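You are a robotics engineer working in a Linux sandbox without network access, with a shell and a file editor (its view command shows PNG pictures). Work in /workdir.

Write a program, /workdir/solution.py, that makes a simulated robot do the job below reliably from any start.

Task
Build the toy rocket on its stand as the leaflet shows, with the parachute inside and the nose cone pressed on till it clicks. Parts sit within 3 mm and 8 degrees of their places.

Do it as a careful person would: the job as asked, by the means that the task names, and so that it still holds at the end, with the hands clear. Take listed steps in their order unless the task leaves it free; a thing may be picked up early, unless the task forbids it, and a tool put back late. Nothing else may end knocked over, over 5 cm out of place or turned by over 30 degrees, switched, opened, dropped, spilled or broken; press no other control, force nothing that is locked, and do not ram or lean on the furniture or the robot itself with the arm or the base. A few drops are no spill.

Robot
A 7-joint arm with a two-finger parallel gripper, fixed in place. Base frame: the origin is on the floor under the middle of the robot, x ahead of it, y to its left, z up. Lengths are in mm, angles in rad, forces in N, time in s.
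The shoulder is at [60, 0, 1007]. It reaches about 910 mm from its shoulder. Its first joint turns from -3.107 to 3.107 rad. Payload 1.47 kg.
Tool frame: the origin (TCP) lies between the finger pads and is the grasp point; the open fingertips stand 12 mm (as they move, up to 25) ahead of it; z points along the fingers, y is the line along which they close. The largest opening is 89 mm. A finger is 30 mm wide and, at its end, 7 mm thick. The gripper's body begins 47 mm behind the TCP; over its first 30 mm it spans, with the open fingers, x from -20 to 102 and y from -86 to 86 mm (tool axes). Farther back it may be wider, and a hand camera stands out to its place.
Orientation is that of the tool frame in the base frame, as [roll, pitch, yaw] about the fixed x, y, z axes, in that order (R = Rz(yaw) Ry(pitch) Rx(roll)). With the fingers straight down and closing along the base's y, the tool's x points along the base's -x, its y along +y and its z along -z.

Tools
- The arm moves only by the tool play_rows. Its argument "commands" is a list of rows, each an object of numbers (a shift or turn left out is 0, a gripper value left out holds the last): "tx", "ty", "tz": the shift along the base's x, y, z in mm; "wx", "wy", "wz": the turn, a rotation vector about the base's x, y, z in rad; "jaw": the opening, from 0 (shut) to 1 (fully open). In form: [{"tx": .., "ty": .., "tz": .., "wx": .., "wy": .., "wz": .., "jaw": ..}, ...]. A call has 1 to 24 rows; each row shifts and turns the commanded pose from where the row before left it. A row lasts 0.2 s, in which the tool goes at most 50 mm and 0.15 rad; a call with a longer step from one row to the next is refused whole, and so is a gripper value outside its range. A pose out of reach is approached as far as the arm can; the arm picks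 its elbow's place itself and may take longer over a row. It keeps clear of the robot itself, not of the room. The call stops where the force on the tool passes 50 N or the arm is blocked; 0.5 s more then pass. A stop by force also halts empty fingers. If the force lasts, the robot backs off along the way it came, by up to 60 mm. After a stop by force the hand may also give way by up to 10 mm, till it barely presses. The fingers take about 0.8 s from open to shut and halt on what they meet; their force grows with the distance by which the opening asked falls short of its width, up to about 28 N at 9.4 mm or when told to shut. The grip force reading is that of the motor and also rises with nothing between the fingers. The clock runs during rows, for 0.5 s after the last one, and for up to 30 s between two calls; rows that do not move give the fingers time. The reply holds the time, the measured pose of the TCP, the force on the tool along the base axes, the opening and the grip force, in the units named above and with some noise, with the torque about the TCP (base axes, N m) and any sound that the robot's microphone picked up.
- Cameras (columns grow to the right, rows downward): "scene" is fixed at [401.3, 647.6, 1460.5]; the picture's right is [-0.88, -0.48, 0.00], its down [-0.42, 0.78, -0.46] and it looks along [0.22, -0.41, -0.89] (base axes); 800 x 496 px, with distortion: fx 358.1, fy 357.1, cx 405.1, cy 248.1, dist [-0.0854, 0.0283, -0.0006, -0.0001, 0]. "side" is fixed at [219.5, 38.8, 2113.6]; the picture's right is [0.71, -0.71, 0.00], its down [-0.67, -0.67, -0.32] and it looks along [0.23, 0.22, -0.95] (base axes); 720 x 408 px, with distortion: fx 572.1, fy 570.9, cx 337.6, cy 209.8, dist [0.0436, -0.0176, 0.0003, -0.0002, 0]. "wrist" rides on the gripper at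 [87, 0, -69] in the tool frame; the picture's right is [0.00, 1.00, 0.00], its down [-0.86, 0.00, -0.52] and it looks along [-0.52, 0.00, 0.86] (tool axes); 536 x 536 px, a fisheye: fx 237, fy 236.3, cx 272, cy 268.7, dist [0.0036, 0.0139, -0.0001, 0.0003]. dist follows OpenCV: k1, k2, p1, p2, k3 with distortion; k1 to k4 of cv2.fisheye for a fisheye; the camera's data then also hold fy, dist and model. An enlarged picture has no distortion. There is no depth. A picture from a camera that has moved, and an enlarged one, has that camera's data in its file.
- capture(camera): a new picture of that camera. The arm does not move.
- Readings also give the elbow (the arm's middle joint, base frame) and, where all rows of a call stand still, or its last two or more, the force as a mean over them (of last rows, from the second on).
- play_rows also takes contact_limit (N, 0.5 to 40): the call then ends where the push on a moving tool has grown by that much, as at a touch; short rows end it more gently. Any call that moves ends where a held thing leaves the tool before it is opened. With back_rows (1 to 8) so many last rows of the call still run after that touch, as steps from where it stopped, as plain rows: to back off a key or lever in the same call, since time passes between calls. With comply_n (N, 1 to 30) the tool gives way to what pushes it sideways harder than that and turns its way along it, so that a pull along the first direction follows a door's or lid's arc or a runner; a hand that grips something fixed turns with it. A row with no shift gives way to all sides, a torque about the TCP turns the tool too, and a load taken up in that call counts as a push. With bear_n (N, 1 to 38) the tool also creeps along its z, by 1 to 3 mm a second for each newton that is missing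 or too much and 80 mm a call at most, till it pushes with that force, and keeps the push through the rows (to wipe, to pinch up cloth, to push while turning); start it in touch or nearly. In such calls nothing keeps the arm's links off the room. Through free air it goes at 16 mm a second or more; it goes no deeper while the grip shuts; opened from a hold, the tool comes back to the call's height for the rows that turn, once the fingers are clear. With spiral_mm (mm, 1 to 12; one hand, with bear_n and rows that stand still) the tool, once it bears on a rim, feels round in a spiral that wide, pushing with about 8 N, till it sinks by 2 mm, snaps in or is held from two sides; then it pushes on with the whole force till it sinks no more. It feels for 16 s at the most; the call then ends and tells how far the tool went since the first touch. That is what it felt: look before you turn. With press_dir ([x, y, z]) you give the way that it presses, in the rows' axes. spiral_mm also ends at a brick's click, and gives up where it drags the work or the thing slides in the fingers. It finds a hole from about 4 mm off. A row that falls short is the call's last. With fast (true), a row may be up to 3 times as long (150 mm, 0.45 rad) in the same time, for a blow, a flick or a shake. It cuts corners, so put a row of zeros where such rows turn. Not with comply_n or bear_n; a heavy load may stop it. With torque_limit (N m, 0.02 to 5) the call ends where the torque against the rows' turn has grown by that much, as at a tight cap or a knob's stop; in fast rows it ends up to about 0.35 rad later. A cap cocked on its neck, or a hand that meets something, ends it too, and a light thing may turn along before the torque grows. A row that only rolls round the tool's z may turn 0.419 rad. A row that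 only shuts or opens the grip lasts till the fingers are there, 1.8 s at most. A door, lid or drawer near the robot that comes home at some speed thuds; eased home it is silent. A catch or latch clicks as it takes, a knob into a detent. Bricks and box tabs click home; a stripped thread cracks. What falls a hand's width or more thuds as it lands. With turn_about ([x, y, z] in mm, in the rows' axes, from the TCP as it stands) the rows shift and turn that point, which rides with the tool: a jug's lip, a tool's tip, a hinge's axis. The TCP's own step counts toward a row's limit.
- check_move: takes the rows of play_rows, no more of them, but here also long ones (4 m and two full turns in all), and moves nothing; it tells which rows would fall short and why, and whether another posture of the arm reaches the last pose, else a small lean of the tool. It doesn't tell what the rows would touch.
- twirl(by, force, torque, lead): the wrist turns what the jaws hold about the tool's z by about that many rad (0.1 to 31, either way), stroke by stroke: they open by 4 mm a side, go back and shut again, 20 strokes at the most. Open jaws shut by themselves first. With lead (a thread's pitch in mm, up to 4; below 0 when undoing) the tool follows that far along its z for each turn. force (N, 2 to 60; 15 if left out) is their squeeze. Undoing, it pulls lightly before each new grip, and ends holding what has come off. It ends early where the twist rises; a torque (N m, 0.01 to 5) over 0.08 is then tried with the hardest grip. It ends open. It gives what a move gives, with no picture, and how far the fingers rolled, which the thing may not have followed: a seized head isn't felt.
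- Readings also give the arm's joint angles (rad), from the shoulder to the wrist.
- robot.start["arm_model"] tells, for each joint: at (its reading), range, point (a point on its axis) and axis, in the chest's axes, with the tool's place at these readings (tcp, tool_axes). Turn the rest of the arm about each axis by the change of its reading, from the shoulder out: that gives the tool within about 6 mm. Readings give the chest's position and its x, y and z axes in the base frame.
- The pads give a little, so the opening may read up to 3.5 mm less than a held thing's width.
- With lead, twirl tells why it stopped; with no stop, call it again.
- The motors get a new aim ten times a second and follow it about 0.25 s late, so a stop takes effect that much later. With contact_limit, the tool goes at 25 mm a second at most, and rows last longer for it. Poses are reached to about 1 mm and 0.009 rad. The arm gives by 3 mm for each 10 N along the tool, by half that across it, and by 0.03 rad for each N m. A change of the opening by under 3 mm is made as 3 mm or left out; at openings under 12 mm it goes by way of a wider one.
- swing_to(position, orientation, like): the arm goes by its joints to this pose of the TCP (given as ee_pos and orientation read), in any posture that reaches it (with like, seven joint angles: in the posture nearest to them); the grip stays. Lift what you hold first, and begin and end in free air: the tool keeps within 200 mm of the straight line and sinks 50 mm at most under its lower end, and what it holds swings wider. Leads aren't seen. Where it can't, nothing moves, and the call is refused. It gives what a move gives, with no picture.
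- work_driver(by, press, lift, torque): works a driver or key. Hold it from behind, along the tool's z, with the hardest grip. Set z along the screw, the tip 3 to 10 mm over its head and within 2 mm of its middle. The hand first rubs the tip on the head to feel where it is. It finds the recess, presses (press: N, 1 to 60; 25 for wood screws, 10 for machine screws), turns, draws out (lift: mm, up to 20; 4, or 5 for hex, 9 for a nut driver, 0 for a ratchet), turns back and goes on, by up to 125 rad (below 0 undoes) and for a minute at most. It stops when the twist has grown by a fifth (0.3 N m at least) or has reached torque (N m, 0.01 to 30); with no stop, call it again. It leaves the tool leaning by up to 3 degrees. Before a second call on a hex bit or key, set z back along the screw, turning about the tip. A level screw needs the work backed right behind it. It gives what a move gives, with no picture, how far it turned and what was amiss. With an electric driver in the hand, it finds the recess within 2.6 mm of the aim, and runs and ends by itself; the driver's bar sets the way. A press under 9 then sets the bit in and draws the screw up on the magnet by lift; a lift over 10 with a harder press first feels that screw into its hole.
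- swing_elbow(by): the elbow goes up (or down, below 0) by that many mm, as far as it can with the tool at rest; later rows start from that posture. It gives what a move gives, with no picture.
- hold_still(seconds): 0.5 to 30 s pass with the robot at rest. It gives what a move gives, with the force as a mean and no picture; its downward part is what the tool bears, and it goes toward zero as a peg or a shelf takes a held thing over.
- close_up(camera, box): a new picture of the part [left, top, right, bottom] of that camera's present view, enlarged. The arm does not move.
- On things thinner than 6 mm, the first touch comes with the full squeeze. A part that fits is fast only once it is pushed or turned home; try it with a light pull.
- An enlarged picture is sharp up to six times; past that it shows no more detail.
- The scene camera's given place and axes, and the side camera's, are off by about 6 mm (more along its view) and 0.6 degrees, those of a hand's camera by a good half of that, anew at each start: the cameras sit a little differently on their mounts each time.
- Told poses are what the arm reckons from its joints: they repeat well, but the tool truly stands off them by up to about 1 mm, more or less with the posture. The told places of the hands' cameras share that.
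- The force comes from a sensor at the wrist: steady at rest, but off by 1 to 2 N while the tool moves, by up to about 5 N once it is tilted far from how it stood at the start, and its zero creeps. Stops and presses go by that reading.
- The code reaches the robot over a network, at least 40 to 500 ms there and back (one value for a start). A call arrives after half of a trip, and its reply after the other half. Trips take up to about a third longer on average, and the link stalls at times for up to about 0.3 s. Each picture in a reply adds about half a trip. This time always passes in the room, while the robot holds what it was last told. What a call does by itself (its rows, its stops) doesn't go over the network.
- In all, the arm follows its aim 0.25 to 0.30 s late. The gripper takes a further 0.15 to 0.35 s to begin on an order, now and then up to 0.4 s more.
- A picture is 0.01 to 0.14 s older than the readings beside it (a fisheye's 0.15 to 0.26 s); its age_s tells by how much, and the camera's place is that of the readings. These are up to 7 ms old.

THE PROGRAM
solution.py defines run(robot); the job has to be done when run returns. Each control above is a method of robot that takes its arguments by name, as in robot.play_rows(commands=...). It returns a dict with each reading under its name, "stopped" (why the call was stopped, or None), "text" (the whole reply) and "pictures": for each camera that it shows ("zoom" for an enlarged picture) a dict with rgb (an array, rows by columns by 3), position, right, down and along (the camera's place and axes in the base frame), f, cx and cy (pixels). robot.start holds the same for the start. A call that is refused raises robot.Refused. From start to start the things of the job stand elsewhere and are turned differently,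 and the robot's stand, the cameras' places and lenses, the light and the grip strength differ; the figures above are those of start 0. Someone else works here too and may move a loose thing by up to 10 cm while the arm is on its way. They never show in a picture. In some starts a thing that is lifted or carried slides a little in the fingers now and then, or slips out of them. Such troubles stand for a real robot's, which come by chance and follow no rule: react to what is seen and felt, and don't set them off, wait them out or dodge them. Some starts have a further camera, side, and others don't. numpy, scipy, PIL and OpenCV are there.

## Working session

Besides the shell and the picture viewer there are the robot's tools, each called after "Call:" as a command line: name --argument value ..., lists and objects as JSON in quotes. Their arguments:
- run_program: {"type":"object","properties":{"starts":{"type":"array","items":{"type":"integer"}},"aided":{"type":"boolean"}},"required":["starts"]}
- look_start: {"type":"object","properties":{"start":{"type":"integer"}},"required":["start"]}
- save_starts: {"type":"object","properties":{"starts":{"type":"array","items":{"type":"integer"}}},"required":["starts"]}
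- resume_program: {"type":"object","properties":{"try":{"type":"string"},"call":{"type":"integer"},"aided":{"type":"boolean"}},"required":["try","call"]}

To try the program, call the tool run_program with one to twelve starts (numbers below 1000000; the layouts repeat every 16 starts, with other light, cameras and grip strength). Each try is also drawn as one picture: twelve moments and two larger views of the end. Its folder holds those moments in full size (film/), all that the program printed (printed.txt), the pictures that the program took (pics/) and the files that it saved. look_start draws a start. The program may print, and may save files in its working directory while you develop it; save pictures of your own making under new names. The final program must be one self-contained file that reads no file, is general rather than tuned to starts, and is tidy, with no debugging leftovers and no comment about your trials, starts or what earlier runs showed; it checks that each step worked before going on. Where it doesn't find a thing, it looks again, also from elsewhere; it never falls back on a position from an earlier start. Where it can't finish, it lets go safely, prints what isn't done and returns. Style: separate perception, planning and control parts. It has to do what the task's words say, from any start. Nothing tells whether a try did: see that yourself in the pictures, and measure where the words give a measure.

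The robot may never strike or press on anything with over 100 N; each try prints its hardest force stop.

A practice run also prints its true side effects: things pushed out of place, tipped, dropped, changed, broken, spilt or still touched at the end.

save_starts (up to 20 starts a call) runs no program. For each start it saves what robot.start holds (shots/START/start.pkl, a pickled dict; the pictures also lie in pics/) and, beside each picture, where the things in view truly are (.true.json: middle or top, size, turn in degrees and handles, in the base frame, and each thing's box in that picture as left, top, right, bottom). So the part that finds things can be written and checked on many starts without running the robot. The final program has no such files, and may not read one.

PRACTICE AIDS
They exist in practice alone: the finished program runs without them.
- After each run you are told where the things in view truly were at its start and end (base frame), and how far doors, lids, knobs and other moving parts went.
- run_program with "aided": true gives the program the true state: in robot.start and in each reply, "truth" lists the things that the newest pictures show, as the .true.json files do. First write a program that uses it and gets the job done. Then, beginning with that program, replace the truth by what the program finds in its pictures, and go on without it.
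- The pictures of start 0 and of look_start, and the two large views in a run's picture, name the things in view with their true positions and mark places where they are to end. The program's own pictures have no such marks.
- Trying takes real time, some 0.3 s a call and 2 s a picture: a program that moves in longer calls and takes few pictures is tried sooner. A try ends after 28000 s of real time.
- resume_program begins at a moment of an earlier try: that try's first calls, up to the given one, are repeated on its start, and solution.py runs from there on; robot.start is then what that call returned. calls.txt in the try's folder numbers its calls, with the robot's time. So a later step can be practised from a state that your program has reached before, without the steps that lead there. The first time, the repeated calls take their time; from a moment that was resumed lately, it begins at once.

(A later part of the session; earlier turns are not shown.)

```bash
cd /workdir/dev; grep -n "^class \|^def \|    def " src/*.py | cut -c1-150
```

```text
src/10_geometry.py:11:def first(entry):
src/10_geometry.py:15:def second(entry):
src/10_geometry.py:19:def unit(v):
src/10_geometry.py:24:def turn(vector):
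src/10_geometry.py:29:def turn_vector(matrix):
src/10_geometry.py:33:def heading(angle):
src/10_geometry.py:37:def bearing(v):
src/10_geometry.py:41:def wrap(angle, period=2 * math.pi):
src/10_geometry.py:45:def angle_between(a, b):
src/10_geometry.py:49:def align(a, b):
src/10_geometry.py:54:class Pose:
src/10_geometry.py:57:    def __init__(self, R=None, p=(0, 0, 0)):
src/10_geometry.py:62:    def upright(x, y, z, yaw=0.0):
src/10_geometry.py:65:    def __matmul__(self, other):
src/10_geometry.py:69:    def __call__(self, points):
src/10_geometry.py:72:    def inv(self):
src/10_geometry.py:75:    def shifted(self, step):
src/10_geometry.py:78:    def turned(self, rotation, about=None):
src/10_geometry.py:82:    def between(self, other, share):
src/10_geometry.py:87:    def yaw(self):
src/10_geometry.py:91:    def axis(self):
src/10_geometry.py:95:class Shape:
src/10_geometry.py:98:    def __init__(self, roughness=0.0):
src/10_geometry.py:105:    def _add(self, points, tangents):
src/10_geometry.py:110:    def line(self, a, b, step=1.0):
src/10_geometry.py:116:    def chain(self, corners, step=1.0, closed=False):
src/10_geometry.py:122:    def ring(self, radius, z, count=72, start=0.0, span=2 * math.pi):
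src/10_geometry.py:127:    def flank(self, profile, step=1.5):
src/10_geometry.py:140:    def _loft(self, low, high):
src/10_geometry.py:146:    def turned_solid(self, profile, sides=20):
src/10_geometry.py:153:    def prism(self, low, high):
src/10_geometry.py:161:    def box(self, x, y, z):
src/10_geometry.py:165:    def outline(self, eye):
src/10_geometry.py:180:def hidden(eye, points, faces, slack=0.4):
src/20_parts.py:12:class Solid:
src/20_parts.py:15:    def __init__(self, x, y, z, turned=False, pose=None):
src/20_parts.py:22:    def cylinder(radius, low, high):
src/20_parts.py:25:    def at(self, pose):
src/20_parts.py:30:    def distance(self, points):
src/20_parts.py:38:    def skin(self, step):
src/20_parts.py:54:class Part:
src/20_parts.py:57:    def __init__(self, name, shape, solids, colour, period=0.0, lying=(), perching=()):
src/20_parts.py:60:        def resting(up, height):
src/20_parts.py:72:    def distance(self, points):
src/20_parts.py:75:    def levelled(self, pose):
src/20_parts.py:86:def make_stand():
src/20_parts.py:87:    def square(half, z):
src/20_parts.py:101:def make_tail():
src/20_parts.py:117:def make_fin():
src/20_parts.py:136:def make_tube():
src/20_parts.py:143:def make_parachute():
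src/20_parts.py:150:def make_nose():
src/20_parts.py:163:def make_holder():
src/20_parts.py:174:def make_leaflet():
src/20_parts.py:190:def finger_setback(width):
src/20_parts.py:195:def fingertip(width):
src/20_parts.py:199:def hand_shape(width):
src/20_parts.py:214:def hand_solids(width):
src/20_parts.py:219:        def span(a, b):
src/20_parts.py:231:class Thing:
src/20_parts.py:234:    def __init__(self, part, pose=None, slack=8.0):
src/20_parts.py:242:    def root(self):
src/20_parts.py:246:    def centre(self):
src/20_parts.py:250:    def levelled(self):
src/20_parts.py:256:    def floor(self):
src/20_parts.py:261:    def upright(self):
src/20_parts.py:265:    def solids(self):
src/20_parts.py:269:    def faces(self):
src/30_camera.py:7:class Picture:
src/30_camera.py:10:    def __init__(self, data, pose=None):
src/30_camera.py:22:    def seen_in(self, frame):
src/30_camera.py:28:    def project(self, points):
src/30_camera.py:39:    def scale(self, point):
src/30_camera.py:43:    def shows(self, pixels, margin=2):
src/30_camera.py:47:    def tones(self):
src/30_camera.py:54:    def colours(self):
src/30_camera.py:59:    def edge_maps(self, blur):
src/30_camera.py:77:class Sighting:
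src/30_camera.py:80:    def __init__(self, shape, picture, screens=()):
src/30_camera.py:84:    def edges(self, pose):
src/30_camera.py:95:    def cover(self, pose, colour, strict=False):
src/30_camera.py:113:    def measure(self, pixels, normals, reach):
src/30_camera.py:133:def edge_scores(sightings, pose, shifts, blur):
src/30_camera.py:149:def best_matches(sightings, poses, reach, directions):
src/30_camera.py:158:def fit_pose(sightings, likely, pivot, spread, reaches=(9, 6, 4, 3, 2.5, 2, 2), start=None):
src/30_camera.py:196:def fit_mount(pictures, width):
src/40_survey.py:7:def ramp(values, zero, one):
src/40_survey.py:11:def colour_cast(picture):
src/40_survey.py:18:def colour_maps(rgb):
src/40_survey.py:39:def silhouette(picture, solids, grow=0):
src/40_survey.py:51:def distractions(part, others):
src/40_survey.py:57:class Overview:
src/40_survey.py:60:    def __init__(self, picture, hand):
src/40_survey.py:68:class Evidence:
src/40_survey.py:71:    def __init__(self, part, views, others):
src/40_survey.py:78:    def score(self, pose):
src/40_survey.py:91:    def climb(self, pose):
src/40_survey.py:99:    def candidates(self, table, step=5.0):
src/40_survey.py:125:    def search(self, table):
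src/40_survey.py:131:def find_leaflet(views, table):
src/40_survey.py:144:def blend_views(pictures, images, masks, points):
src/40_survey.py:154:def plane_grid(low, high, step):
src/40_survey.py:159:class TableTop:
src/40_survey.py:162:    def __init__(self, views):
src/40_survey.py:172:    def depth(self, points):
src/45_refine.py:7:def convincing(part, share):
src/45_refine.py:12:def spun(pose, angle):
src/45_refine.py:17:def fit_resting(part, pose, picture, screens, reach, rough):
src/45_refine.py:47:def redness(picture, point):
src/45_refine.py:53:def fit_fins(ways, picture, screens, count):
src/45_refine.py:66:def patch_of(part, point, picture, solids):
src/45_refine.py:79:def outline_guesses(part, point, pictures, solids, count=12):
src/45_refine.py:91:    def extents(points):
src/45_refine.py:94:    def misfit(change, rotation, centre):
src/45_refine.py:113:def rest_guesses(part, point, sightings):
src/45_refine.py:123:def rim_probes(margin):
src/45_refine.py:132:def plate_guesses(point, sightings, solids, count=40, step=2.0, reach=12):
src/45_refine.py:165:def fit_fallen(part, pose, sightings, solids):
src/45_refine.py:167:    def possible(fit):
src/45_refine.py:194:def fit_held(part, offset, picture, width, down):
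src/45_refine.py:211:def fit_height(part, seat, depth, picture, screens):
src/50_kinematics.py:10:def azimuth(point):
src/50_kinematics.py:14:def radius(point):
src/50_kinematics.py:18:def stance_of(pose, near_twist=0.0):
src/50_kinematics.py:30:def pose_of(stance):
src/50_kinematics.py:35:class Kinematics:
src/50_kinematics.py:38:    def __init__(self, start):
src/50_kinematics.py:45:    def forward(self, joints):
src/50_kinematics.py:56:    def solve(self, pose, joints, rounds=25):
src/50_kinematics.py:75:    def posture(self, pose, spare=6.0):
src/50_kinematics.py:96:    def sweep(self, start, goal, speed):
src/50_kinematics.py:103:    def awkwardness(self, joints):
src/60_plan.py:3:class Obstacles:
src/60_plan.py:6:    def __init__(self, things):
src/60_plan.py:11:    def gap(self, points, enough=30.0):
src/60_plan.py:21:class Hand:
src/60_plan.py:24:    def __init__(self, width, load=None):
src/60_plan.py:29:    def gap(self, pose, obstacles):
src/60_plan.py:32:    def height(self, pose):
src/60_plan.py:36:class Fitting:
src/60_plan.py:39:    def __init__(self, thickness, floors, places, depth, least, crown, offsets=(0,), span=0.0):
src/60_plan.py:50:def all_round(z, count=24, x=0.0):
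src/60_plan.py:75:def lean_of(pose):
src/60_plan.py:79:def raised(pose, height):
src/60_plan.py:83:def backed(pose, distance):
src/60_plan.py:87:class Grip:
src/60_plan.py:90:    def __init__(self, width, spare, before, shut, style, by_edges=False):
src/60_plan.py:95:    def resembles(self, other):
src/60_plan.py:99:def grips(thing):
src/60_plan.py:125:def nips(fin):
src/60_plan.py:137:def pinches(fin):
src/60_plan.py:155:class Planner:
src/60_plan.py:158:    def __init__(self, kinematics):
src/60_plan.py:161:    def arm_gap(self, joints, obstacles):
src/60_plan.py:166:    def strain(self, poses, hand, obstacles):
src/60_plan.py:178:    def shortfall(part, grip, base):
src/60_plan.py:189:    def hover(tool, place, base):
src/60_plan.py:194:    def blinds(self, part, grip, base):
src/60_plan.py:202:    def placing(self, part, grip, base, places, things):
src/60_plan.py:225:    def resting(part, grip, manner):
src/60_plan.py:235:    def parking(self, part, grip, width, manner, sites, things):
src/60_plan.py:261:    def picking(self, thing, things, choices, plan_placing):
src/60_plan.py:287:    def approach(thing, grip):
src/60_plan.py:293:    def sidestep(thing, things):
src/60_plan.py:298:        def merit(shift):
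src/60_plan.py:304:    def lift(thing, tool, aside):
src/60_plan.py:309:    def pushing(self, thing, things):
src/60_plan.py:328:    def escapes(thing, others, table):
src/60_plan.py:348:    def nudging(self, thing, things, table):
src/60_plan.py:373:    def sites(near, things, table, run=0):
src/60_plan.py:391:    def lookout(self, point, hand, obstacles):
src/60_plan.py:400:    def waypoint(self, stance, height, inward):
src/60_plan.py:410:    def route(self, joints, start, goal, hand, obstacles, headroom, by_joints, margin):
src/60_plan.py:419:        def clear(pose, q, least):
src/60_plan.py:425:        def follow(stances, swung):
src/60_plan.py:443:        def ways():
src/70_arm.py:10:class Trouble(Exception):
src/70_arm.py:14:def jaw(opening):
src/70_arm.py:18:def eased(length):
src/70_arm.py:26:def blend(start, goal, speed):
src/70_arm.py:34:class Arm:
src/70_arm.py:37:    def __init__(self, robot):
src/70_arm.py:44:    def pose(self):
src/70_arm.py:48:    def joints(self):
src/70_arm.py:52:    def stance(self):
src/70_arm.py:57:    def width(self):
src/70_arm.py:61:    def force(self):
src/70_arm.py:65:    def clicked(self):
src/70_arm.py:68:    def call(self, control, **arguments):
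src/70_arm.py:76:    def play(self, poses, opening=None, rest=1, **options):
src/70_arm.py:98:    def slide(self, goal, speed, **options):
src/70_arm.py:104:    def settle(self, goal, point, tolerance):
src/70_arm.py:116:    def set_jaws(self, opening):
src/70_arm.py:119:    def wait(self, seconds=0.5):
src/70_arm.py:122:    def swing(self, pose, joints):
src/70_arm.py:130:class Eyes:
src/70_arm.py:133:    def __init__(self, robot, arm):
src/70_arm.py:140:    def _posed(self, data):
src/70_arm.py:148:    def whole(self):
src/70_arm.py:153:    def calibrate(self):
src/70_arm.py:163:    def close(self, points, margin):
src/80_job.py:7:class Bench:
src/80_job.py:10:    def __init__(self):
src/80_job.py:18:    def things(self, *left_out):
src/80_job.py:23:    def family(self, thing):
src/80_job.py:27:    def loose_parts(self, *left_out):
src/80_job.py:31:    def slots(self):
src/80_job.py:35:    def on_holder(self, thing):
src/80_job.py:40:    def stocked_fins(self):
src/80_job.py:44:    def note(self, thing, pose, slack=1.0):
src/80_job.py:53:    def lose(thing):
src/80_job.py:59:class Mover:
src/80_job.py:62:    def __init__(self, arm, planner, bench):
src/80_job.py:65:    def hand(self):
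src/80_job.py:69:    def check(self, stopped=None):
src/80_job.py:81:    def slide(self, goal, speed, **options):
src/80_job.py:84:    def reshape(self, opening, obstacles):
src/80_job.py:95:    def travel(self, goal, opening=None, headroom=HEADROOM):
src/80_job.py:106:    def follow(self, legs):
src/80_job.py:130:class Scout:
src/80_job.py:133:    def __init__(self, mover, eyes):
src/80_job.py:139:    def station(angle):
src/80_job.py:143:    def overview(self):
src/80_job.py:149:    def screens(self, tool, *left_out):
src/80_job.py:155:    def survey(self):
src/80_job.py:191:    def stock(self, poses, slack):
src/80_job.py:201:    def look_at(self, point):
src/80_job.py:204:    def measure(self, thing, reach, rough=False):
src/80_job.py:220:    def study(self, thing):
src/80_job.py:242:    def review(self):
src/80_job.py:252:    def inspect(self, thing):
src/80_job.py:265:    def locate(self, thing):
src/80_job.py:267:        def promising(pose):
src/80_job.py:296:    def fit_grip(self, *points):
src/80_job.py:313:    def check_grip(self):
src/80_job.py:317:    def sight(self, base, place):
src/80_job.py:333:    def height_over_seat(self, thing):
src/80_job.py:355:class Fitter:
src/80_job.py:358:    def __init__(self, scout):
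src/80_job.py:364:    def load(self):
src/80_job.py:367:    def touch(self, depth):
src/80_job.py:378:    def nudge(self, thing, tool, shift):
src/80_job.py:391:    def pick(self, thing, grip):
src/80_job.py:414:    def thread_fin(self, seated, foot):
src/80_job.py:441:    def lower(self, point, floor, most, seat=True, click=False):
src/80_job.py:463:    def let_go(self, pose):
src/80_job.py:470:    def release(self):
src/80_job.py:476:    def insert(self, base, place):
src/80_job.py:515:    def push_home(self, thing, most):
src/80_job.py:538:    def put_down(self, pose):
src/80_job.py:555:class Builder:
src/80_job.py:558:    def __init__(self, robot):
src/80_job.py:567:    def free_places(self, part):
src/80_job.py:571:    def plan_placing(self, thing, grip, base):
src/80_job.py:574:    def plan_parking(self, thing):
src/80_job.py:581:    def plan_picking(self, thing, base=None):
src/80_job.py:595:    def fetch(self, things, base):
src/80_job.py:624:    def make_room(self, things):
src/80_job.py:640:    def park(self):
src/80_job.py:653:    def may_stay(self, stand):
src/80_job.py:657:    def place_stand(self):
src/80_job.py:682:    def check_home(self, thing, felt_home):
src/80_job.py:700:    def secure(self, thing, felt_home):
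src/80_job.py:706:    def advance(self, things, base):
src/80_job.py:728:    def complete(self, things, base):
src/80_job.py:737:    def persist(self, attempts, step, *arguments):
src/80_job.py:748:    def build(self):
src/80_job.py:755:    def withdraw(self):
src/80_job.py:764:    def unfinished(self):
src/80_job.py:768:def run(robot):
```

```bash
cd /workdir/dev; sed -n 1,80p src/80_job.py; echo ......; sed -n 200,264p src/80_job.py; echo ......; sed -n 294,354p src/80_job.py
```

```text
# ======================================================================================
# The job: what is known, and how the hand gets about
# ======================================================================================

class Bench:
    """What is known about the table and the things on it."""

    def __init__(self):
        self.table = None
        self.leaflet, self.holder, self.stand, self.tail, self.tube, self.parachute, self.nose = (
            Thing(part) for part in (LEAFLET, HOLDER, STAND, TAIL, TUBE, PARACHUTE, NOSE))
        self.fins = [Thing(FIN) for _ in FIN_PLACES]
        self.held = None                    # the thing in the fingers,
        self.grip = self.offset = None      # how it was taken, and its pose in the tool frame

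    def things(self, *left_out):
        """All things whose place is known, but for the one in the fingers and those named."""
        every = [self.leaflet, self.holder, *self.fins, self.stand, self.nose, self.parachute, self.tail, self.tube]
        return [t for t in every if t.pose is not None and t is not self.held and t not in left_out]

    def family(self, thing):
        """A thing with all that it sits on and carries."""
        return [other for other in self.things() if other.root is thing.root]

    def loose_parts(self, *left_out):
        """The rocket's parts that stand or lie about by themselves."""
        return [thing for thing in self.things(self.leaflet, self.holder, self.stand, *left_out) if not thing.base]

    def slots(self):
        """The poses at which the holder keeps fins."""
        return [] if self.holder.pose is None else [self.holder.pose @ place for place in FIN_PLACES]

    def on_holder(self, thing):
        """Whether a thing stands in the holder or lies on it."""
        spot = thing.centre * [1, 1, 0] + UP * (TABLE + 6)
        return self.holder.pose is not None and HOLDER.distance(self.holder.pose.inv()(spot)) < 0

    def stocked_fins(self):
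        """The fins that are in the holder, or may be."""
        return [fin for fin in self.fins if fin.base is self.holder or fin.pose is None]

    def note(self, thing, pose, slack=1.0):
        """Takes down a thing's pose. Its family goes along with it, unless it is a mere fin."""
        if thing.pose is not None and thing.part is not FIN:
            move = pose @ thing.pose.inv()
            for other in self.family(thing):
                other.pose, other.slack = move @ other.pose, slack
        thing.pose, thing.slack = pose, slack

    @staticmethod
    def lose(thing):
        """Takes down that a thing is no longer where it was."""
        thing.trail = thing.centre * [1, 1, 0] + UP * TABLE
        thing.pose, thing.base, thing.slack, thing.home, thing.misses = None, None, 8, False, []


class Mover:
    """Takes the hand through free air."""

    def __init__(self, arm, planner, bench):
        self.arm, self.planner, self.bench = arm, planner, bench

    def hand(self):
        held = self.bench.held
        return Hand(self.arm.width, self.bench.offset(held.part.skin) if held else None)

    def check(self, stopped=None):
        """Raises Trouble if the held thing is gone or a move was cut short."""
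        arm, bench, thing = self.arm, self.bench, self.bench.held
        if thing and stopped:
            arm.wait(1.0)
        if thing and arm.width < 0.5 * bench.grip.width:
            bench.held, thing.pose = None, arm.pose @ bench.offset
            bench.lose(thing)
            raise Trouble(f'the {thing.part.name} slipped out of the fingers')
        if stopped:
            raise Trouble(f'a move was stopped: {stopped}')

......

    def look_at(self, point):
        self.mover.travel(self.planner.lookout(point, self.mover.hand(), Obstacles(self.bench.things())), FULL_OPENING)

    def measure(self, thing, reach, rough=False):
        """Fits a thing in an enlarged picture. Tells whether it is there."""
        bench = self.bench
        picture, tool = self.eyes.close(thing.pose(thing.part.skin), reach + 4)
        pose, share = fit_resting(thing.part, thing.levelled, picture, self.screens(tool, thing), reach, rough)
        if not convincing(thing.part, share):
            return False
        if thing is bench.holder:
            ways = [pose, spun(pose, math.pi)] if thing.slack > 2 else [pose]
            screens = self.screens(tool, *bench.family(thing))
            pose, fins = fit_fins(ways, picture, screens, len(bench.stocked_fins()))
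        bench.note(thing, pose)
        if thing is bench.holder:
            self.stock(fins, 1.0)
        return True

    def study(self, thing):
        """Fits a thing that may lie anyhow, in enlarged pictures from two sides. Tells whether it is there."""
        bench, part, sightings = self.bench, thing.part, []
        if part in (HOLDER, STAND):
            self.look_at(thing.centre)
            return self.measure(thing, 14, True)
        points = [thing.centre + aside * heading(azimuth(thing.centre) + QUARTER) for aside in (80, -80)]
        for point in sorted(points, key=lambda point: np.linalg.norm(point - self.arm.pose.p)):
            self.look_at(point)
            picture, tool = self.eyes.close(thing.pose(part.skin), 22)
            sightings.append(Sighting(part.shape, picture, self.screens(tool, thing)))
        pose, share = fit_fallen(part, thing.pose, sightings, distractions(part, bench.things(thing)))
        if not convincing(part, share):
            return False
        if part is PARACHUTE and pose.axis[2] < -0.3:       # its two ends are alike
            pose = pose @ Pose(DOWNWARD, UP * 63.8)
        bench.note(thing, part.levelled(pose))
        for slot in bench.slots() if part is FIN else []:
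            if np.linalg.norm(slot(FIN.corners) - pose(FIN.corners), axis=1).mean() < 7:
                thing.base, thing.pose = bench.holder, slot
        return True

    def review(self):
        """Checks in a whole picture that the loose things nearby are where they were. Returns those that aren't."""
        bench, view, gone = self.bench, self.overview(), []
        for thing in bench.things(bench.leaflet):
            if thing.base is None and math.hypot(*(thing.centre - view.picture.pose.p)[:2]) < 330:
                score, seen = Evidence(thing.part, [view], bench.things(thing)).score(thing.pose)
                if seen > 0.5 and score < 0.15:
                    gone.append(thing)
        return gone

    def inspect(self, thing):
        """Goes over a loose thing and measures it, and looks for whatever has moved around there."""
        if thing.pose is not None:
            self.look_at(thing.centre)
            gone = [other for other in self.review() if other is not thing]
            there = self.measure(thing, 14, True)
            for other in gone:
                self.locate(other)
            if there:
                return
        if not self.locate(thing):
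            raise Trouble(f'the {thing.part.name} was not found')

......
        return False

    def fit_grip(self, *points):
        """Measures how the held part sits in the fingers, in a picture that also shows these points.

        Returns that picture, the tool's pose, and whether the part was made out.
        """
        bench, part = self.bench, self.bench.held.part
        low = (self.arm.pose @ bench.offset)(part.skin[part.skin[:, 2] < 60])
        picture, tool = self.eyes.close(np.vstack([low, *points]), 6)
        offset, share = fit_held(part, bench.offset, picture.seen_in(tool), self.arm.width, -tool.R[2])
        seen = share > 0.4 if part is FIN else convincing(part, share)
        if seen:
            change = np.linalg.norm(offset(part.skin) - bench.offset(part.skin), axis=1).max()
            bench.offset = offset
            if change > 5:
                raise Trouble(f'the {part.name} has slid in the fingers')
        return picture, tool, seen

    def check_grip(self):
        held = self.arm.pose @ self.bench.offset
        self.fit_grip(held(self.bench.held.part.skin) - UP * 25)

    def sight(self, base, place):
        """Measures the held part and its base in one picture. Returns the tool's pose that seats the part."""
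        bench, part = self.bench, self.bench.held.part
        picture, tool, seen = self.fit_grip(base.pose(base.part.skin[base.part.skin[:, 2] > base.part.height - 45]))
        if not seen:
            raise Trouble(f'the {part.name} sits askew in the fingers')
        pose, share = fit_resting(base.part, base.levelled, picture, self.screens(tool, base), 5, False)
        if share < 0.5:
            base.root.slack = 8
            raise Trouble(f'the {base.part.name} is not where it was')
        bench.note(base, pose)
        seat = base.pose @ place
        if not part.period:
            seat = spun(seat, (seat.inv() @ tool @ bench.offset).yaw)
        return seat @ bench.offset.inv()

    def height_over_seat(self, thing):
        """How far above its seat a fitted part stands, or None if it is not seen there."""
        seat, depth = thing.base.pose @ thing.place, FITTINGS[thing.part].depth
        skin = seat(thing.part.skin)
        picture, tool = self.eyes.close(np.vstack([skin, skin + UP * (thing.pose.p[2] - seat.p[2])]), 8)
        screens = self.screens(tool, thing)
        height, share = fit_height(thing.part, seat, depth, picture, screens)
        if thing.part is PARACHUTE:     # an empty tube shows much the same edges, but not the colour
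            share *= Sighting(PARACHUTE.shape, picture, screens).cover(raised(seat, height), PARACHUTE.colour) > 0
        if share < 0.45:
            return None
        thing.pose = raised(seat, height if height > 4 else 0)
        return height


# ======================================================================================
# The job: handling
# ======================================================================================

GIVE = 0.15         # mm by which the arm yields to a newton across the tool
```

```bash
cd /workdir/dev; sed -n 354,776p src/80_job.py
```

```text
class Fitter:
    """Picks parts up, and fits them by feel."""

    def __init__(self, scout):
        self.scout, self.mover = scout, scout.mover
        self.arm, self.planner, self.bench = scout.arm, scout.planner, scout.bench
        self.free = np.zeros(3)     # the force that is read while nothing is touched

    @property
    def load(self):
        return self.arm.force - self.free

    def touch(self, depth):
        """Feels its way down by up to `depth` mm. Tells whether the hand, or its load, has come to bear."""
        self.arm.wait()
        self.free = self.arm.force
        for _ in range(round(depth / 0.8)):
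            self.mover.slide(raised(self.arm.aim, -0.8), 1, rest=2)
            print('  touch', self.arm.pose.p.round(1), self.load.round(1))  #TRACE
            if self.load[2] > 1.0:
                return True
        return False

    def nudge(self, thing, tool, shift):
        """Pushes a thing along with the shut fingers. For a flat one they go just clear of what it lies on."""
        arm, mover = self.arm, self.mover
        mover.travel(backed(tool, 70), 0)
        mover.slide(raised(tool, 2), 5, contact_limit=5)
        if mover.hand().height(tool) + TABLE - thing.floor < 4 and self.touch(6):
            tool = raised(arm.aim, 0.5 * self.load[2] + 0.7)
        mover.slide(tool, 2, rest=0)
        thing.pose = thing.pose.shifted(shift)
        self.bench.lose(thing)
        mover.slide(tool.shifted(shift), 4, contact_limit=6)
        mover.slide(backed(arm.aim, 70).shifted(-5 * unit(shift)), 12)

    def pick(self, thing, grip):
        arm, planner, bench = self.arm, self.planner, self.bench
        thing.misses.append(grip)
        aside = planner.sidestep(thing, bench.things())
        self.mover.travel(planner.approach(thing, grip), grip.opening)
        if not self.scout.measure(thing, 5):
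            raise Trouble(f'the {thing.part.name} is not where it was')
        tool = raised(thing.pose @ grip.open, 1.5 * grip.by_edges)
        self.mover.slide(planner.approach(thing, grip), 10, rest=0)
        self.mover.slide(tool, 5, contact_limit=6)
        arm.settle(tool, np.zeros(3), 0.5)
        if grip.by_edges:
            self.touch(8)
        slip = (grip.open.p - thing.pose.inv()(arm.pose.p)) @ grip.open.R * [1, 0, 1]
        arm.set_jaws(0)
        if not grip.width - 4 < arm.width < grip.width + 2.5 or arm.width < 1.4:
            arm.set_jaws(grip.opening)
            raise Trouble(f'the fingers did not close on the {thing.part.name}')
        bench.held, bench.grip, bench.offset = thing, grip, grip.shut.inv().shifted(slip)
        thing.base, thing.misses = None, []
        for pose in planner.lift(thing, arm.aim, aside):
            self.mover.slide(pose, 6)

    def thread_fin(self, seated, foot):
        """Feels the held fin into its slot.

        The slot's neck and lips have no lead-in, so the fin is drawn across the neck and eased inward.
        A fin that binds is in once it has gone on some way from where it first bore.
        """
        axes, way, touch, bore = (seated @ self.bench.offset).R, 0, 1.0, 5.0
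        for _ in range(48):
            error, force = (self.arm.pose(foot) - seated(foot)) @ axes, self.load @ axes
            inside = FITTINGS[FIN].depth - error[2]
            print('  inside', round(inside, 1), error.round(2)[:2], force.round(1))  #TRACE
            bore = bore if force[2] < 1.8 else min(bore, inside)
            if inside > bore + 5 or force[2] < 1.8 and inside > touch + 3.5:
                return
            if force[2] < 1.8:
                step = [GIVE * force[0], GIVE * force[1] * (inside > touch + 0.5), min(-1.3, inside)]
            elif abs(force[0]) > 0.45 * force[2]:
                step = [1.5 * GIVE * force[0], 0, 0]
            else:
                if way * error[1] > 1.6 or way * force[1] < -3.5:
                    way = -way
                way, touch = way or -math.copysign(1, error[1]), inside
                step = [GIVE * force[0] - 0.2, 0.55 * way, 0.7 * (force[2] > 4.5)]
            self.mover.slide(self.arm.aim.shifted(axes @ step), 1.5, rest=2)
        if inside < bore + 3:
            raise Trouble('the fin did not go into its slot')

    def lower(self, point, floor, most, seat=True, click=False):
        """Takes a point of the tool frame down to the height `floor`, giving way sideways where it is guided.

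        With `seat`, it goes on till it bears firmly there; with `click`, till it has clicked too. It never
        pushes much harder than `most`. Returns how far above the floor it has ended.
        """
        arm, last = self.arm, math.inf
        if arm.pose(point)[2] - floor > 3 and self.load[2] < 2:
            arm.slide(raised(arm.aim, floor + 0.5 - arm.pose(point)[2]), 3, contact_limit=6, rest=2)
            self.mover.check()
        for _ in range(45):
            left, force = arm.pose(point)[2] - floor, self.load
            print('  press', round(left, 2), force.round(1))  #TRACE
            firm = arm.clicked if click else left < 2.5 and force[2] > 5 and last - left < 0.4
            if firm or force[2] > most or left < (-4 if seat else 1.5):
                break
            last = left
            self.mover.slide(arm.aim.shifted(GIVE * force * [1, 1, 0] - UP * (2 + click)), 1.5, rest=2)
        if force[2] > 2:
            self.mover.slide(raised(arm.aim, 0.45 * (force[2] - 1)), 2, rest=0)
        return left

    def let_go(self, pose):
        """Opens the fingers and draws them back; the thing stays at `pose`."""
        thing = self.bench.held
        self.arm.set_jaws(self.bench.grip.width + RELEASE_SPARE)
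        self.bench.held, thing.pose = None, pose
        self.mover.slide(backed(self.arm.aim, 45), 12)

    def release(self):
        """The last resort: lowers what is held till it rests on something, and lets go of it there."""
        arm = self.arm
        arm.slide(raised(arm.aim, -self.mover.hand().height(arm.aim)), 5, contact_limit=3)
        self.let_go(arm.pose @ self.bench.offset)

    def insert(self, base, place):
        """Fits the held part on its base and lets go. Tells whether it was felt to reach its seat."""
        arm, bench, thing = self.arm, self.bench, self.bench.held
        fitting = FITTINGS[thing.part]
        thing.misses.append(bench.grip)
        hover = self.planner.hover(base.pose @ place @ bench.offset.inv(), place, base)
        self.mover.travel(raised(hover, 25))
        self.scout.check_grip()
        try:
            self.mover.slide(hover, 5, contact_limit=4)
            seated, foot = self.scout.sight(base, place), bench.offset.p
            short = self.planner.shortfall(thing.part, bench.offset.inv(), base)
            if short is None:
                raise Trouble(f'the fingers are in the way of the {thing.part.name}')
            thing.place = base.pose.inv() @ seated @ bench.offset
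            if thing.part is FIN:
                seated = seated.shifted(-0.4 * (seated @ bench.offset).R[:, 0])
            over = raised(seated, fitting.depth + 3)
            clear = max(arm.aim.p[2] - seated.p[2], base.part.height - place.p[2] + 6)
            self.mover.slide(raised(seated, clear), 8, rest=0)
            self.mover.slide(over, 5, rest=2, contact_limit=4)
            arm.settle(over, foot, 0.35)
            self.free = arm.force
            if thing.part is FIN:
                self.thread_fin(seated, foot)
            left = self.lower(foot, seated(foot)[2] + short, 14, seat=not short) + short
            print(thing.part.name, 'left', round(left, 2), 'planned', short)  #TRACE
            if left > fitting.depth - fitting.least + 2:
                raise Trouble(f'the {thing.part.name} did not go in')
        except Trouble:
            if not bench.held:      # it may have dropped into its place
                thing.base, thing.place, thing.pose = base, place, raised(base.pose @ place, fitting.depth)
                arm.set_jaws(fitting.thickness + RELEASE_SPARE)
            arm.slide(raised(arm.aim, max(0, hover.p[2] + 25 - arm.aim.p[2])), 4)
            raise
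        thing.base, thing.slack = base, base.slack
        self.let_go(raised(base.pose @ thing.place, max(left, 0)))
        return abs(left) < 2 and not short

    def push_home(self, thing, most):
        """Pushes a fitted part down with the fingertips. Tells whether it has reached its seat."""
        arm, fitting = self.arm, FITTINGS[thing.part]
        tool = self.planner.pushing(thing, self.bench.things())
        if tool is None:
            raise Trouble(f'there is no way to push on the {thing.part.name}')
        height = (thing.base.pose @ thing.place).inv()(thing.pose.p)[2]
        self.mover.travel(raised(thing.base.pose @ thing.place @ tool, height + 25), fitting.span)
        if not self.scout.measure(thing.base if thing.part is FIN else thing, 5):
            thing.root.slack = 8
            raise Trouble(f'the {thing.part.name} is not where it was')
        tool, tip = thing.base.pose @ thing.place @ tool, UP * fingertip(fitting.span)
        self.mover.slide(raised(tool, height + 8), 6, rest=2)
        arm.settle(raised(tool, height + 8), tip, 0.6)
        self.free = arm.force
        left = self.lower(tip, tool(tip)[2], most, seat=thing.part is not PARACHUTE, click=thing.part is NOSE)
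        print(thing.part.name, 'pushed, left', round(left, 2), arm.clicked)  #TRACE
        thing.pose = raised(thing.base.pose @ thing.place, left if left > 3 else 0)
        clear = raised(arm.aim, 30)
        if arm.slide(clear, 10):        # the robot may take the pushed part for a held one that it loses, and stop
            self.mover.slide(clear, 10)
        return left < 3

    def put_down(self, pose):
        """Sets the held thing down at a pose on the table. What is heavy or only pinched is carried low."""
        bench, part = self.bench, self.bench.held.part
        over = raised(pose @ bench.offset.inv(), LIFTS.get(part, 20))
        self.mover.travel(over, headroom=0 if part is STAND or bench.grip.by_edges else HEADROOM)
        if part is not STAND:
            self.scout.check_grip()
        tool = pose @ bench.offset.inv()
        self.mover.slide(raised(tool, 5 + max(0, -self.mover.hand().height(tool))), 5, contact_limit=6)
        self.touch(10)
        self.let_go(pose)


# ======================================================================================
# The job: its steps
# ======================================================================================

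class Builder:
    """Builds the rocket in the leaflet's order, and tries each step again when it goes wrong."""

    def __init__(self, robot):
        self.arm, self.bench, self.planner = Arm(robot), Bench(), Planner(Kinematics(robot.start))
        self.mover = Mover(self.arm, self.planner, self.bench)
        self.scout = Scout(self.mover, Eyes(robot, self.arm))
        self.fitter = Fitter(self.scout)
        bench = self.bench
        self.steps = [([bench.tail], bench.stand), (bench.fins, bench.tail), ([bench.tube], bench.tail),
                      ([bench.parachute], bench.tube), ([bench.nose], bench.tube)]

    def free_places(self, part):
        taken = [fin.place.p for fin in self.bench.fins if part is FIN and fin.base is self.bench.tail]
        return [place for place in FITTINGS[part].places if all(np.linalg.norm(place.p - p) > 5 for p in taken)]

    def plan_placing(self, thing, grip, base):
        return self.planner.placing(thing.part, grip, base, self.free_places(thing.part), self.bench.things(thing))

    def plan_parking(self, thing):
        """A function that plans how to set the thing down, given a grip, its width and a manner."""
        others = self.bench.things(thing)
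        sites = (self.planner.sites(thing.centre, others, self.bench.table, 160)
                 or self.planner.sites(thing.centre, others, self.bench.table, 40))
        return lambda grip, width, manner: self.planner.parking(thing.part, grip, width, manner, sites, others)

    def plan_picking(self, thing, base=None):
        """A grip that suits the thing's place on the base or, failing that, one by which it can be stood up
        on the table, or at least be laid down more handily. None if there is no such grip."""
        things, choices, picking = self.bench.things(), list(grips(thing)), self.planner.picking
        grip = base and picking(thing, things, choices, lambda grip: self.plan_placing(thing, grip.shut, base))
        if grip:
            return grip
        if thing.part is FIN:
            choices += list(nips(thing)) + ([] if thing.base else list(pinches(thing)))
        parking = self.plan_parking(thing)
        for manner in (STANDING, LYING, ANYHOW):
            grip = grip or picking(thing, things, choices, lambda grip: parking(grip.shut, grip.width, manner))
        return grip

    def fetch(self, things, base):
        """Picks up one of some like things. If none can be gripped as it lies, one is pushed into the open.

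        One that lies about is taken first, so that no other can fall on it.
        """
        bench, scout = self.bench, self.scout
        if things[0].part is FIN and bench.stocked_fins():
            scout.inspect(bench.holder)
        for thing in things:
            if thing.base and thing.misses:         # a fin that would not be gripped may only lie across its slot
                thing.base = None
                if not scout.study(thing):
                    bench.lose(thing)
        known = [thing for thing in things if thing.pose is not None or scout.locate(thing)]
        if not known:
            for other in bench.loose_parts():       # it may have knocked one of them away, and lie in its place
                scout.inspect(other)
            raise Trouble(f'the {things[0].part.name} was not found')
        known.sort(key=lambda thing: (len(thing.misses) // 2, bench.on_holder(thing), not thing.base,
                                      not thing.upright, -radius(thing.centre)))
        for thing in known:
            if not thing.base:
                scout.inspect(thing)
            grip = (thing.base or len(thing.misses) < 4) and self.plan_picking(thing, base)
            if grip:
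                return self.fitter.pick(thing, grip)
        self.make_room(known)
        raise Trouble(f'the {things[0].part.name} could not be gripped where it was')

    def make_room(self, things):
        """Pushes one of the things into the open or, failing that, sets aside a loose part that is next to it."""
        bench = self.bench
        for thing in things:
            plan = not thing.base and self.planner.nudging(thing, bench.things(), bench.table)
            if plan:
                return self.fitter.nudge(thing, *plan)
        point = things[0].centre
        for other in sorted(bench.loose_parts(*things), key=lambda other: np.linalg.norm(other.centre - point)):
            if np.linalg.norm(other.centre - point) < 150:
                self.scout.inspect(other)
            grip = np.linalg.norm(other.centre - point) < 150 and self.plan_picking(other)
            if grip:
                self.fitter.pick(other, grip)
                return self.park()

    def park(self):
        """Sets what is held down on a free spot, upright if the grip allows."""
        bench = self.bench
        if not bench.held:
            return
        bench.held.pose = self.arm.pose @ bench.offset
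        parking = self.plan_parking(bench.held)
        for manner in (STANDING, LYING, ANYHOW):
            plan = parking(bench.offset.inv(), bench.grip.width, manner)
            if plan:
                return self.fitter.put_down(plan[1])
        raise Trouble(f'there is no place for the {bench.held.part.name}')

    def may_stay(self, stand):
        """Whether the stand is within easy reach, or is no longer bare."""
        return self.bench.tail.base is stand or 330 < radius(stand.centre) < 670

    def place_stand(self):
        """Measures the stand and, while it is bare, brings it within easy reach if it is not."""
        bench, stand = self.bench, self.bench.stand
        if bench.held is not stand:
            self.scout.inspect(stand)
            if self.may_stay(stand):
                return
            if bench.held:
                self.park()
                self.scout.inspect(stand)
        sites = self.planner.sites(stand.pose.p, bench.things(stand), bench.table)
        if not sites:
            raise Trouble('there is no room for the stand within reach')
        site = Pose(stand.pose.R, sites[0])
        if not bench.held:
            hand, obstacles = Hand(30), Obstacles(bench.things(stand))
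            grip = self.planner.picking(stand, bench.things(), grips(stand),
                                        lambda grip: [self.planner.strain([site @ grip.shut], hand, obstacles)])
            if grip is None:
                raise Trouble('the stand is out of reach')
            self.fitter.pick(stand, grip)
        self.fitter.put_down(site)
        stand.slack = 8
        self.scout.inspect(stand)

    def check_home(self, thing, felt_home):
        """Looks at a part that has been fitted. Tells whether it sits fully in its place."""
        scout, thing.home = self.scout, False
        height = scout.height_over_seat(thing)
        if height is None:
            scout.look_at(thing.centre)
            height = scout.height_over_seat(thing)
        if height is None:
            thing.root.slack = 8
            if scout.measure(thing.base, 5):
                self.bench.lose(thing)
            raise Trouble(f'the {thing.part.name} is not in its place')
        if thing.part is PARACHUTE:
            thing.home = height < 14
        else:
            thing.home = height < 5 and (self.arm.clicked if thing.part is NOSE else felt_home)
        return thing.home

    def secure(self, thing, felt_home):
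        """Makes sure that a part that has been fitted is home, and pushes it there if need be."""
        if not self.check_home(thing, felt_home):
            if not self.check_home(thing, self.fitter.push_home(thing, 42 if thing.part in (NOSE, TUBE) else 25)):
                raise Trouble(f'the {thing.part.name} is not home')

    def advance(self, things, base):
        """Gets one more of the things home on the base."""
        bench = self.bench
        if bench.stand.slack > 2 or bench.held is bench.stand or not self.may_stay(bench.stand):
            self.place_stand()
        for thing in things:
            if thing.base is base and not thing.home:
                self.scout.look_at(thing.centre)
                return self.secure(thing, False)
        if bench.held not in things:
            self.park()
        for _ in range(6):
            if not bench.held:
                self.fetch([thing for thing in things if not thing.home], base)
            thing, self.arm.heard = bench.held, ''
            promising = not bench.grip.by_edges and len(thing.misses) < 3
            plan = promising and self.plan_placing(thing, bench.offset.inv(), base)
            if plan:
                return self.secure(thing, self.fitter.insert(base, plan[1]))
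            self.park()
        raise Trouble(f'there is no way to fit the {things[0].part.name}')

    def complete(self, things, base):
        """Gets all the things home on the base. Several are looked over once more, since one may have upset another."""
        while not all(thing.home for thing in things):
            self.advance(things, base)
        if len(things) > 1:
            self.scout.look_at(base.centre)
            for thing in things:
                self.secure(thing, True)

    def persist(self, attempts, step, *arguments):
        for attempts_left in reversed(range(attempts)):
            try:
                return step(*arguments)
            except Trouble as trouble:
                if not attempts_left:
                    raise
                print('Trying again:', trouble)
                if not self.bench.held:
                    self.arm.slide(backed(self.arm.aim, 30), 10, contact_limit=10)

    def build(self):
        for thing in self.persist(4, self.scout.survey):
            with contextlib.suppress(Trouble):      # it is looked for again when its turn comes
                self.scout.inspect(thing)
        for things, base in self.steps:
            self.persist(10 + 5 * len(things), self.complete, things, base)

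    def withdraw(self):
        """Sets down what the fingers still hold, and takes the hand clear."""
        try:
            self.persist(5, self.park)
        finally:
            if self.bench.held:
                self.fitter.release()
        self.persist(3, self.mover.travel, self.scout.station(azimuth(self.arm.pose.p)), FULL_OPENING)

    def unfinished(self):
        return [thing.part.name for things, _ in self.steps for thing in things if not thing.home]


def run(robot):
    builder = Builder(robot)
    for stage in (builder.build, builder.withdraw):
        try:
            stage()
        except Exception as error:
            print('Giving up:', error if isinstance(error, Trouble) else repr(error))
    missing = builder.unfinished()
    print('Not fitted: ' + ', '.join(missing) if missing else 'The rocket is built.')
```

```bash
cd /workdir/dev; sed -n 1,46p src/45_refine.py; sed -n 208,219p src/45_refine.py; sed -n 66,116p src/70_arm.py
```

```text
# ======================================================================================
# Perception: exact poses from enlarged pictures
# ======================================================================================

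def convincing(part, share):
    """Whether this share of matching edges tells that a fit is right. Rough edges often match by chance."""
    return share > {FIN: 0.5, PARACHUTE: 0.7}.get(part, 0.58)


def spun(pose, angle):
    """The pose, turned about its own z."""
    return pose @ Pose.upright(0, 0, 0, angle)


def fit_resting(part, pose, picture, screens, reach, rough):
    """Fits a part that rests on something level, within `reach` mm of `pose`. If `rough`, its turn is open."""
    sightings, centre = [Sighting(part.shape, picture, screens)], pose(part.centre)
    standing = abs(pose.axis[2]) > 0.9
    guesses = [pose]
    if rough and (not standing or part.period > QUARTER):
        turns = [end + angle for end in ((0,) if standing else (0, math.pi)) for angle in np.arange(-4, 5) * 0.07]
        guesses = [pose.turned(turn(UP * angle), centre) for angle in turns]
    guesses = best_matches(sightings, guesses, reach, np.eye(3)[:2])[:2] + ([] if rough else [pose])
    fits, twist = [], 0.15 if part.period else 1e-4
    for guess in guesses:
        if standing:
            pivot, spread = Pose(None, guess(part.centre)), [8, 8, 0.3 if part is FIN else 1, 0.004, 0.004, twist]
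        else:
            across = unit(np.cross(guess.axis, UP))
            pivot = Pose(np.c_[np.cross(across, guess.axis), across, guess.axis], guess(part.centre))
            spread = [0.7, 8, 8, 0.15, 0.01, 0.01] if part is FIN else [1.5, 8, 8, 0.15, 0.04, twist]
        fit = fit_pose(sightings, guess, pivot, spread)
        if rough and part.period == QUARTER:
            spins = best_matches(sightings, [spun(fit[0], a) for a in np.arange(12) * QUARTER / 12], 0, [UP])
            fit = max((fit_pose(sightings, spin, pivot, spread) for spin in spins[:3]), key=second)
        fits.append(fit)
    pose, share = max(fits, key=second)
    if part is TUBE and (rough or not standing):
        front = 21 * unit(pose.inv()(picture.pose.p) * [1, 1, 0])
        if redness(picture, pose(front + UP * 86)) > redness(picture, pose(front + UP * 9)) + 0.3:
            return fit_resting(part, pose @ Pose(DOWNWARD, UP * 95), picture, screens, 3, False)
    return pose, share


    return fits[np.argmax(merits)]


def fit_height(part, seat, depth, picture, screens):
    """How far above its seat a part stands, at most `depth`, and the share of its edges that agree."""
    sightings = [Sighting(part.shape, picture, screens)]
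    guesses = [seat.shifted(UP * height) for height in np.arange(0, depth + 3, 3.0)]
    guesses = [seat] + best_matches(sightings, guesses, 2, np.eye(3)[:2])[:2]
    spread = [0.7, 0.7, 8, 0.01, 0.01, 0.03 if part.period else 1e-4]
    fits = [fit_pose(sightings, seat, seat, spread, start=guess) for guess in guesses]
    pose, share = max(fits, key=lambda fit: fit[1] - 0.005 * abs(fit[0].p[2] - seat.p[2]))
    return pose.p[2] - seat.p[2], share
        return 'snap' in self.heard or 'click' in self.heard

    def call(self, control, **arguments):
        try:
            self.reading = getattr(self.robot, control)(**arguments)
        except self.robot.Refused as refusal:
            raise Trouble(f'{control} was refused: {refusal}') from None
        self.heard += self.reading['text'].lower()
        return self.reading['stopped']

    def play(self, poses, opening=None, rest=1, **options):
        """Runs through the poses, one a row. Returns why it was stopped, or None."""
        rows, last = [], self.aim
        for pose in poses:
            step = np.r_[pose.p - last.p, turn_vector(pose.R @ last.R.T)]
            count = max(1, math.ceil(np.linalg.norm(step[:3]) / 49), math.ceil(np.linalg.norm(step[3:]) / 0.148))
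            rows += [dict(zip(('tx', 'ty', 'tz', 'wx', 'wy', 'wz'), (step / count).tolist())) for _ in range(count)]
            last = pose
        if opening is not None:
            rows[0]['jaw'] = jaw(opening)
        rows += [{'tx': 0.0}] * rest
        size = math.ceil(len(rows) / math.ceil(len(rows) / 24))
        for k in range(0, len(rows), size):
            stopped = self.call('play_rows', commands=rows[k:k + size], **options)
            if not stopped and OUT_OF_REACH in self.reading['text']:
                stopped = OUT_OF_REACH
            if stopped:
                self.aim = self.pose
                return stopped
        self.aim = last
        return None

    def slide(self, goal, speed, **options):
        """A short straight move at `speed` mm a row."""
        count = max(1, math.ceil(np.linalg.norm(goal.p - self.aim.p) / speed),
                    math.ceil(np.linalg.norm(turn_vector(goal.R @ self.aim.R.T)) / 0.08))
        return self.play([self.aim.between(goal, (k + 1) / count) for k in range(count)], **options)

    def settle(self, goal, point, tolerance):
        """Nudges the tool till a point of the tool frame stands right over its place at `goal`.

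        The joints move in steps that are worth most of a millimetre, so this takes a few tries.
        """
        for attempt in range(4):
            error = goal(point) - self.pose(point)
            if math.hypot(error[0], error[1]) < tolerance * (1 + 0.25 * attempt) and abs(error[2]) < 1.2:
                return
            wobble = UP * 0.5 * (-1) ** attempt
            self.play([self.aim.shifted(0.7 * error * [1, 1, 0.6] + wobble)], rest=2)

    def set_jaws(self, opening):
```

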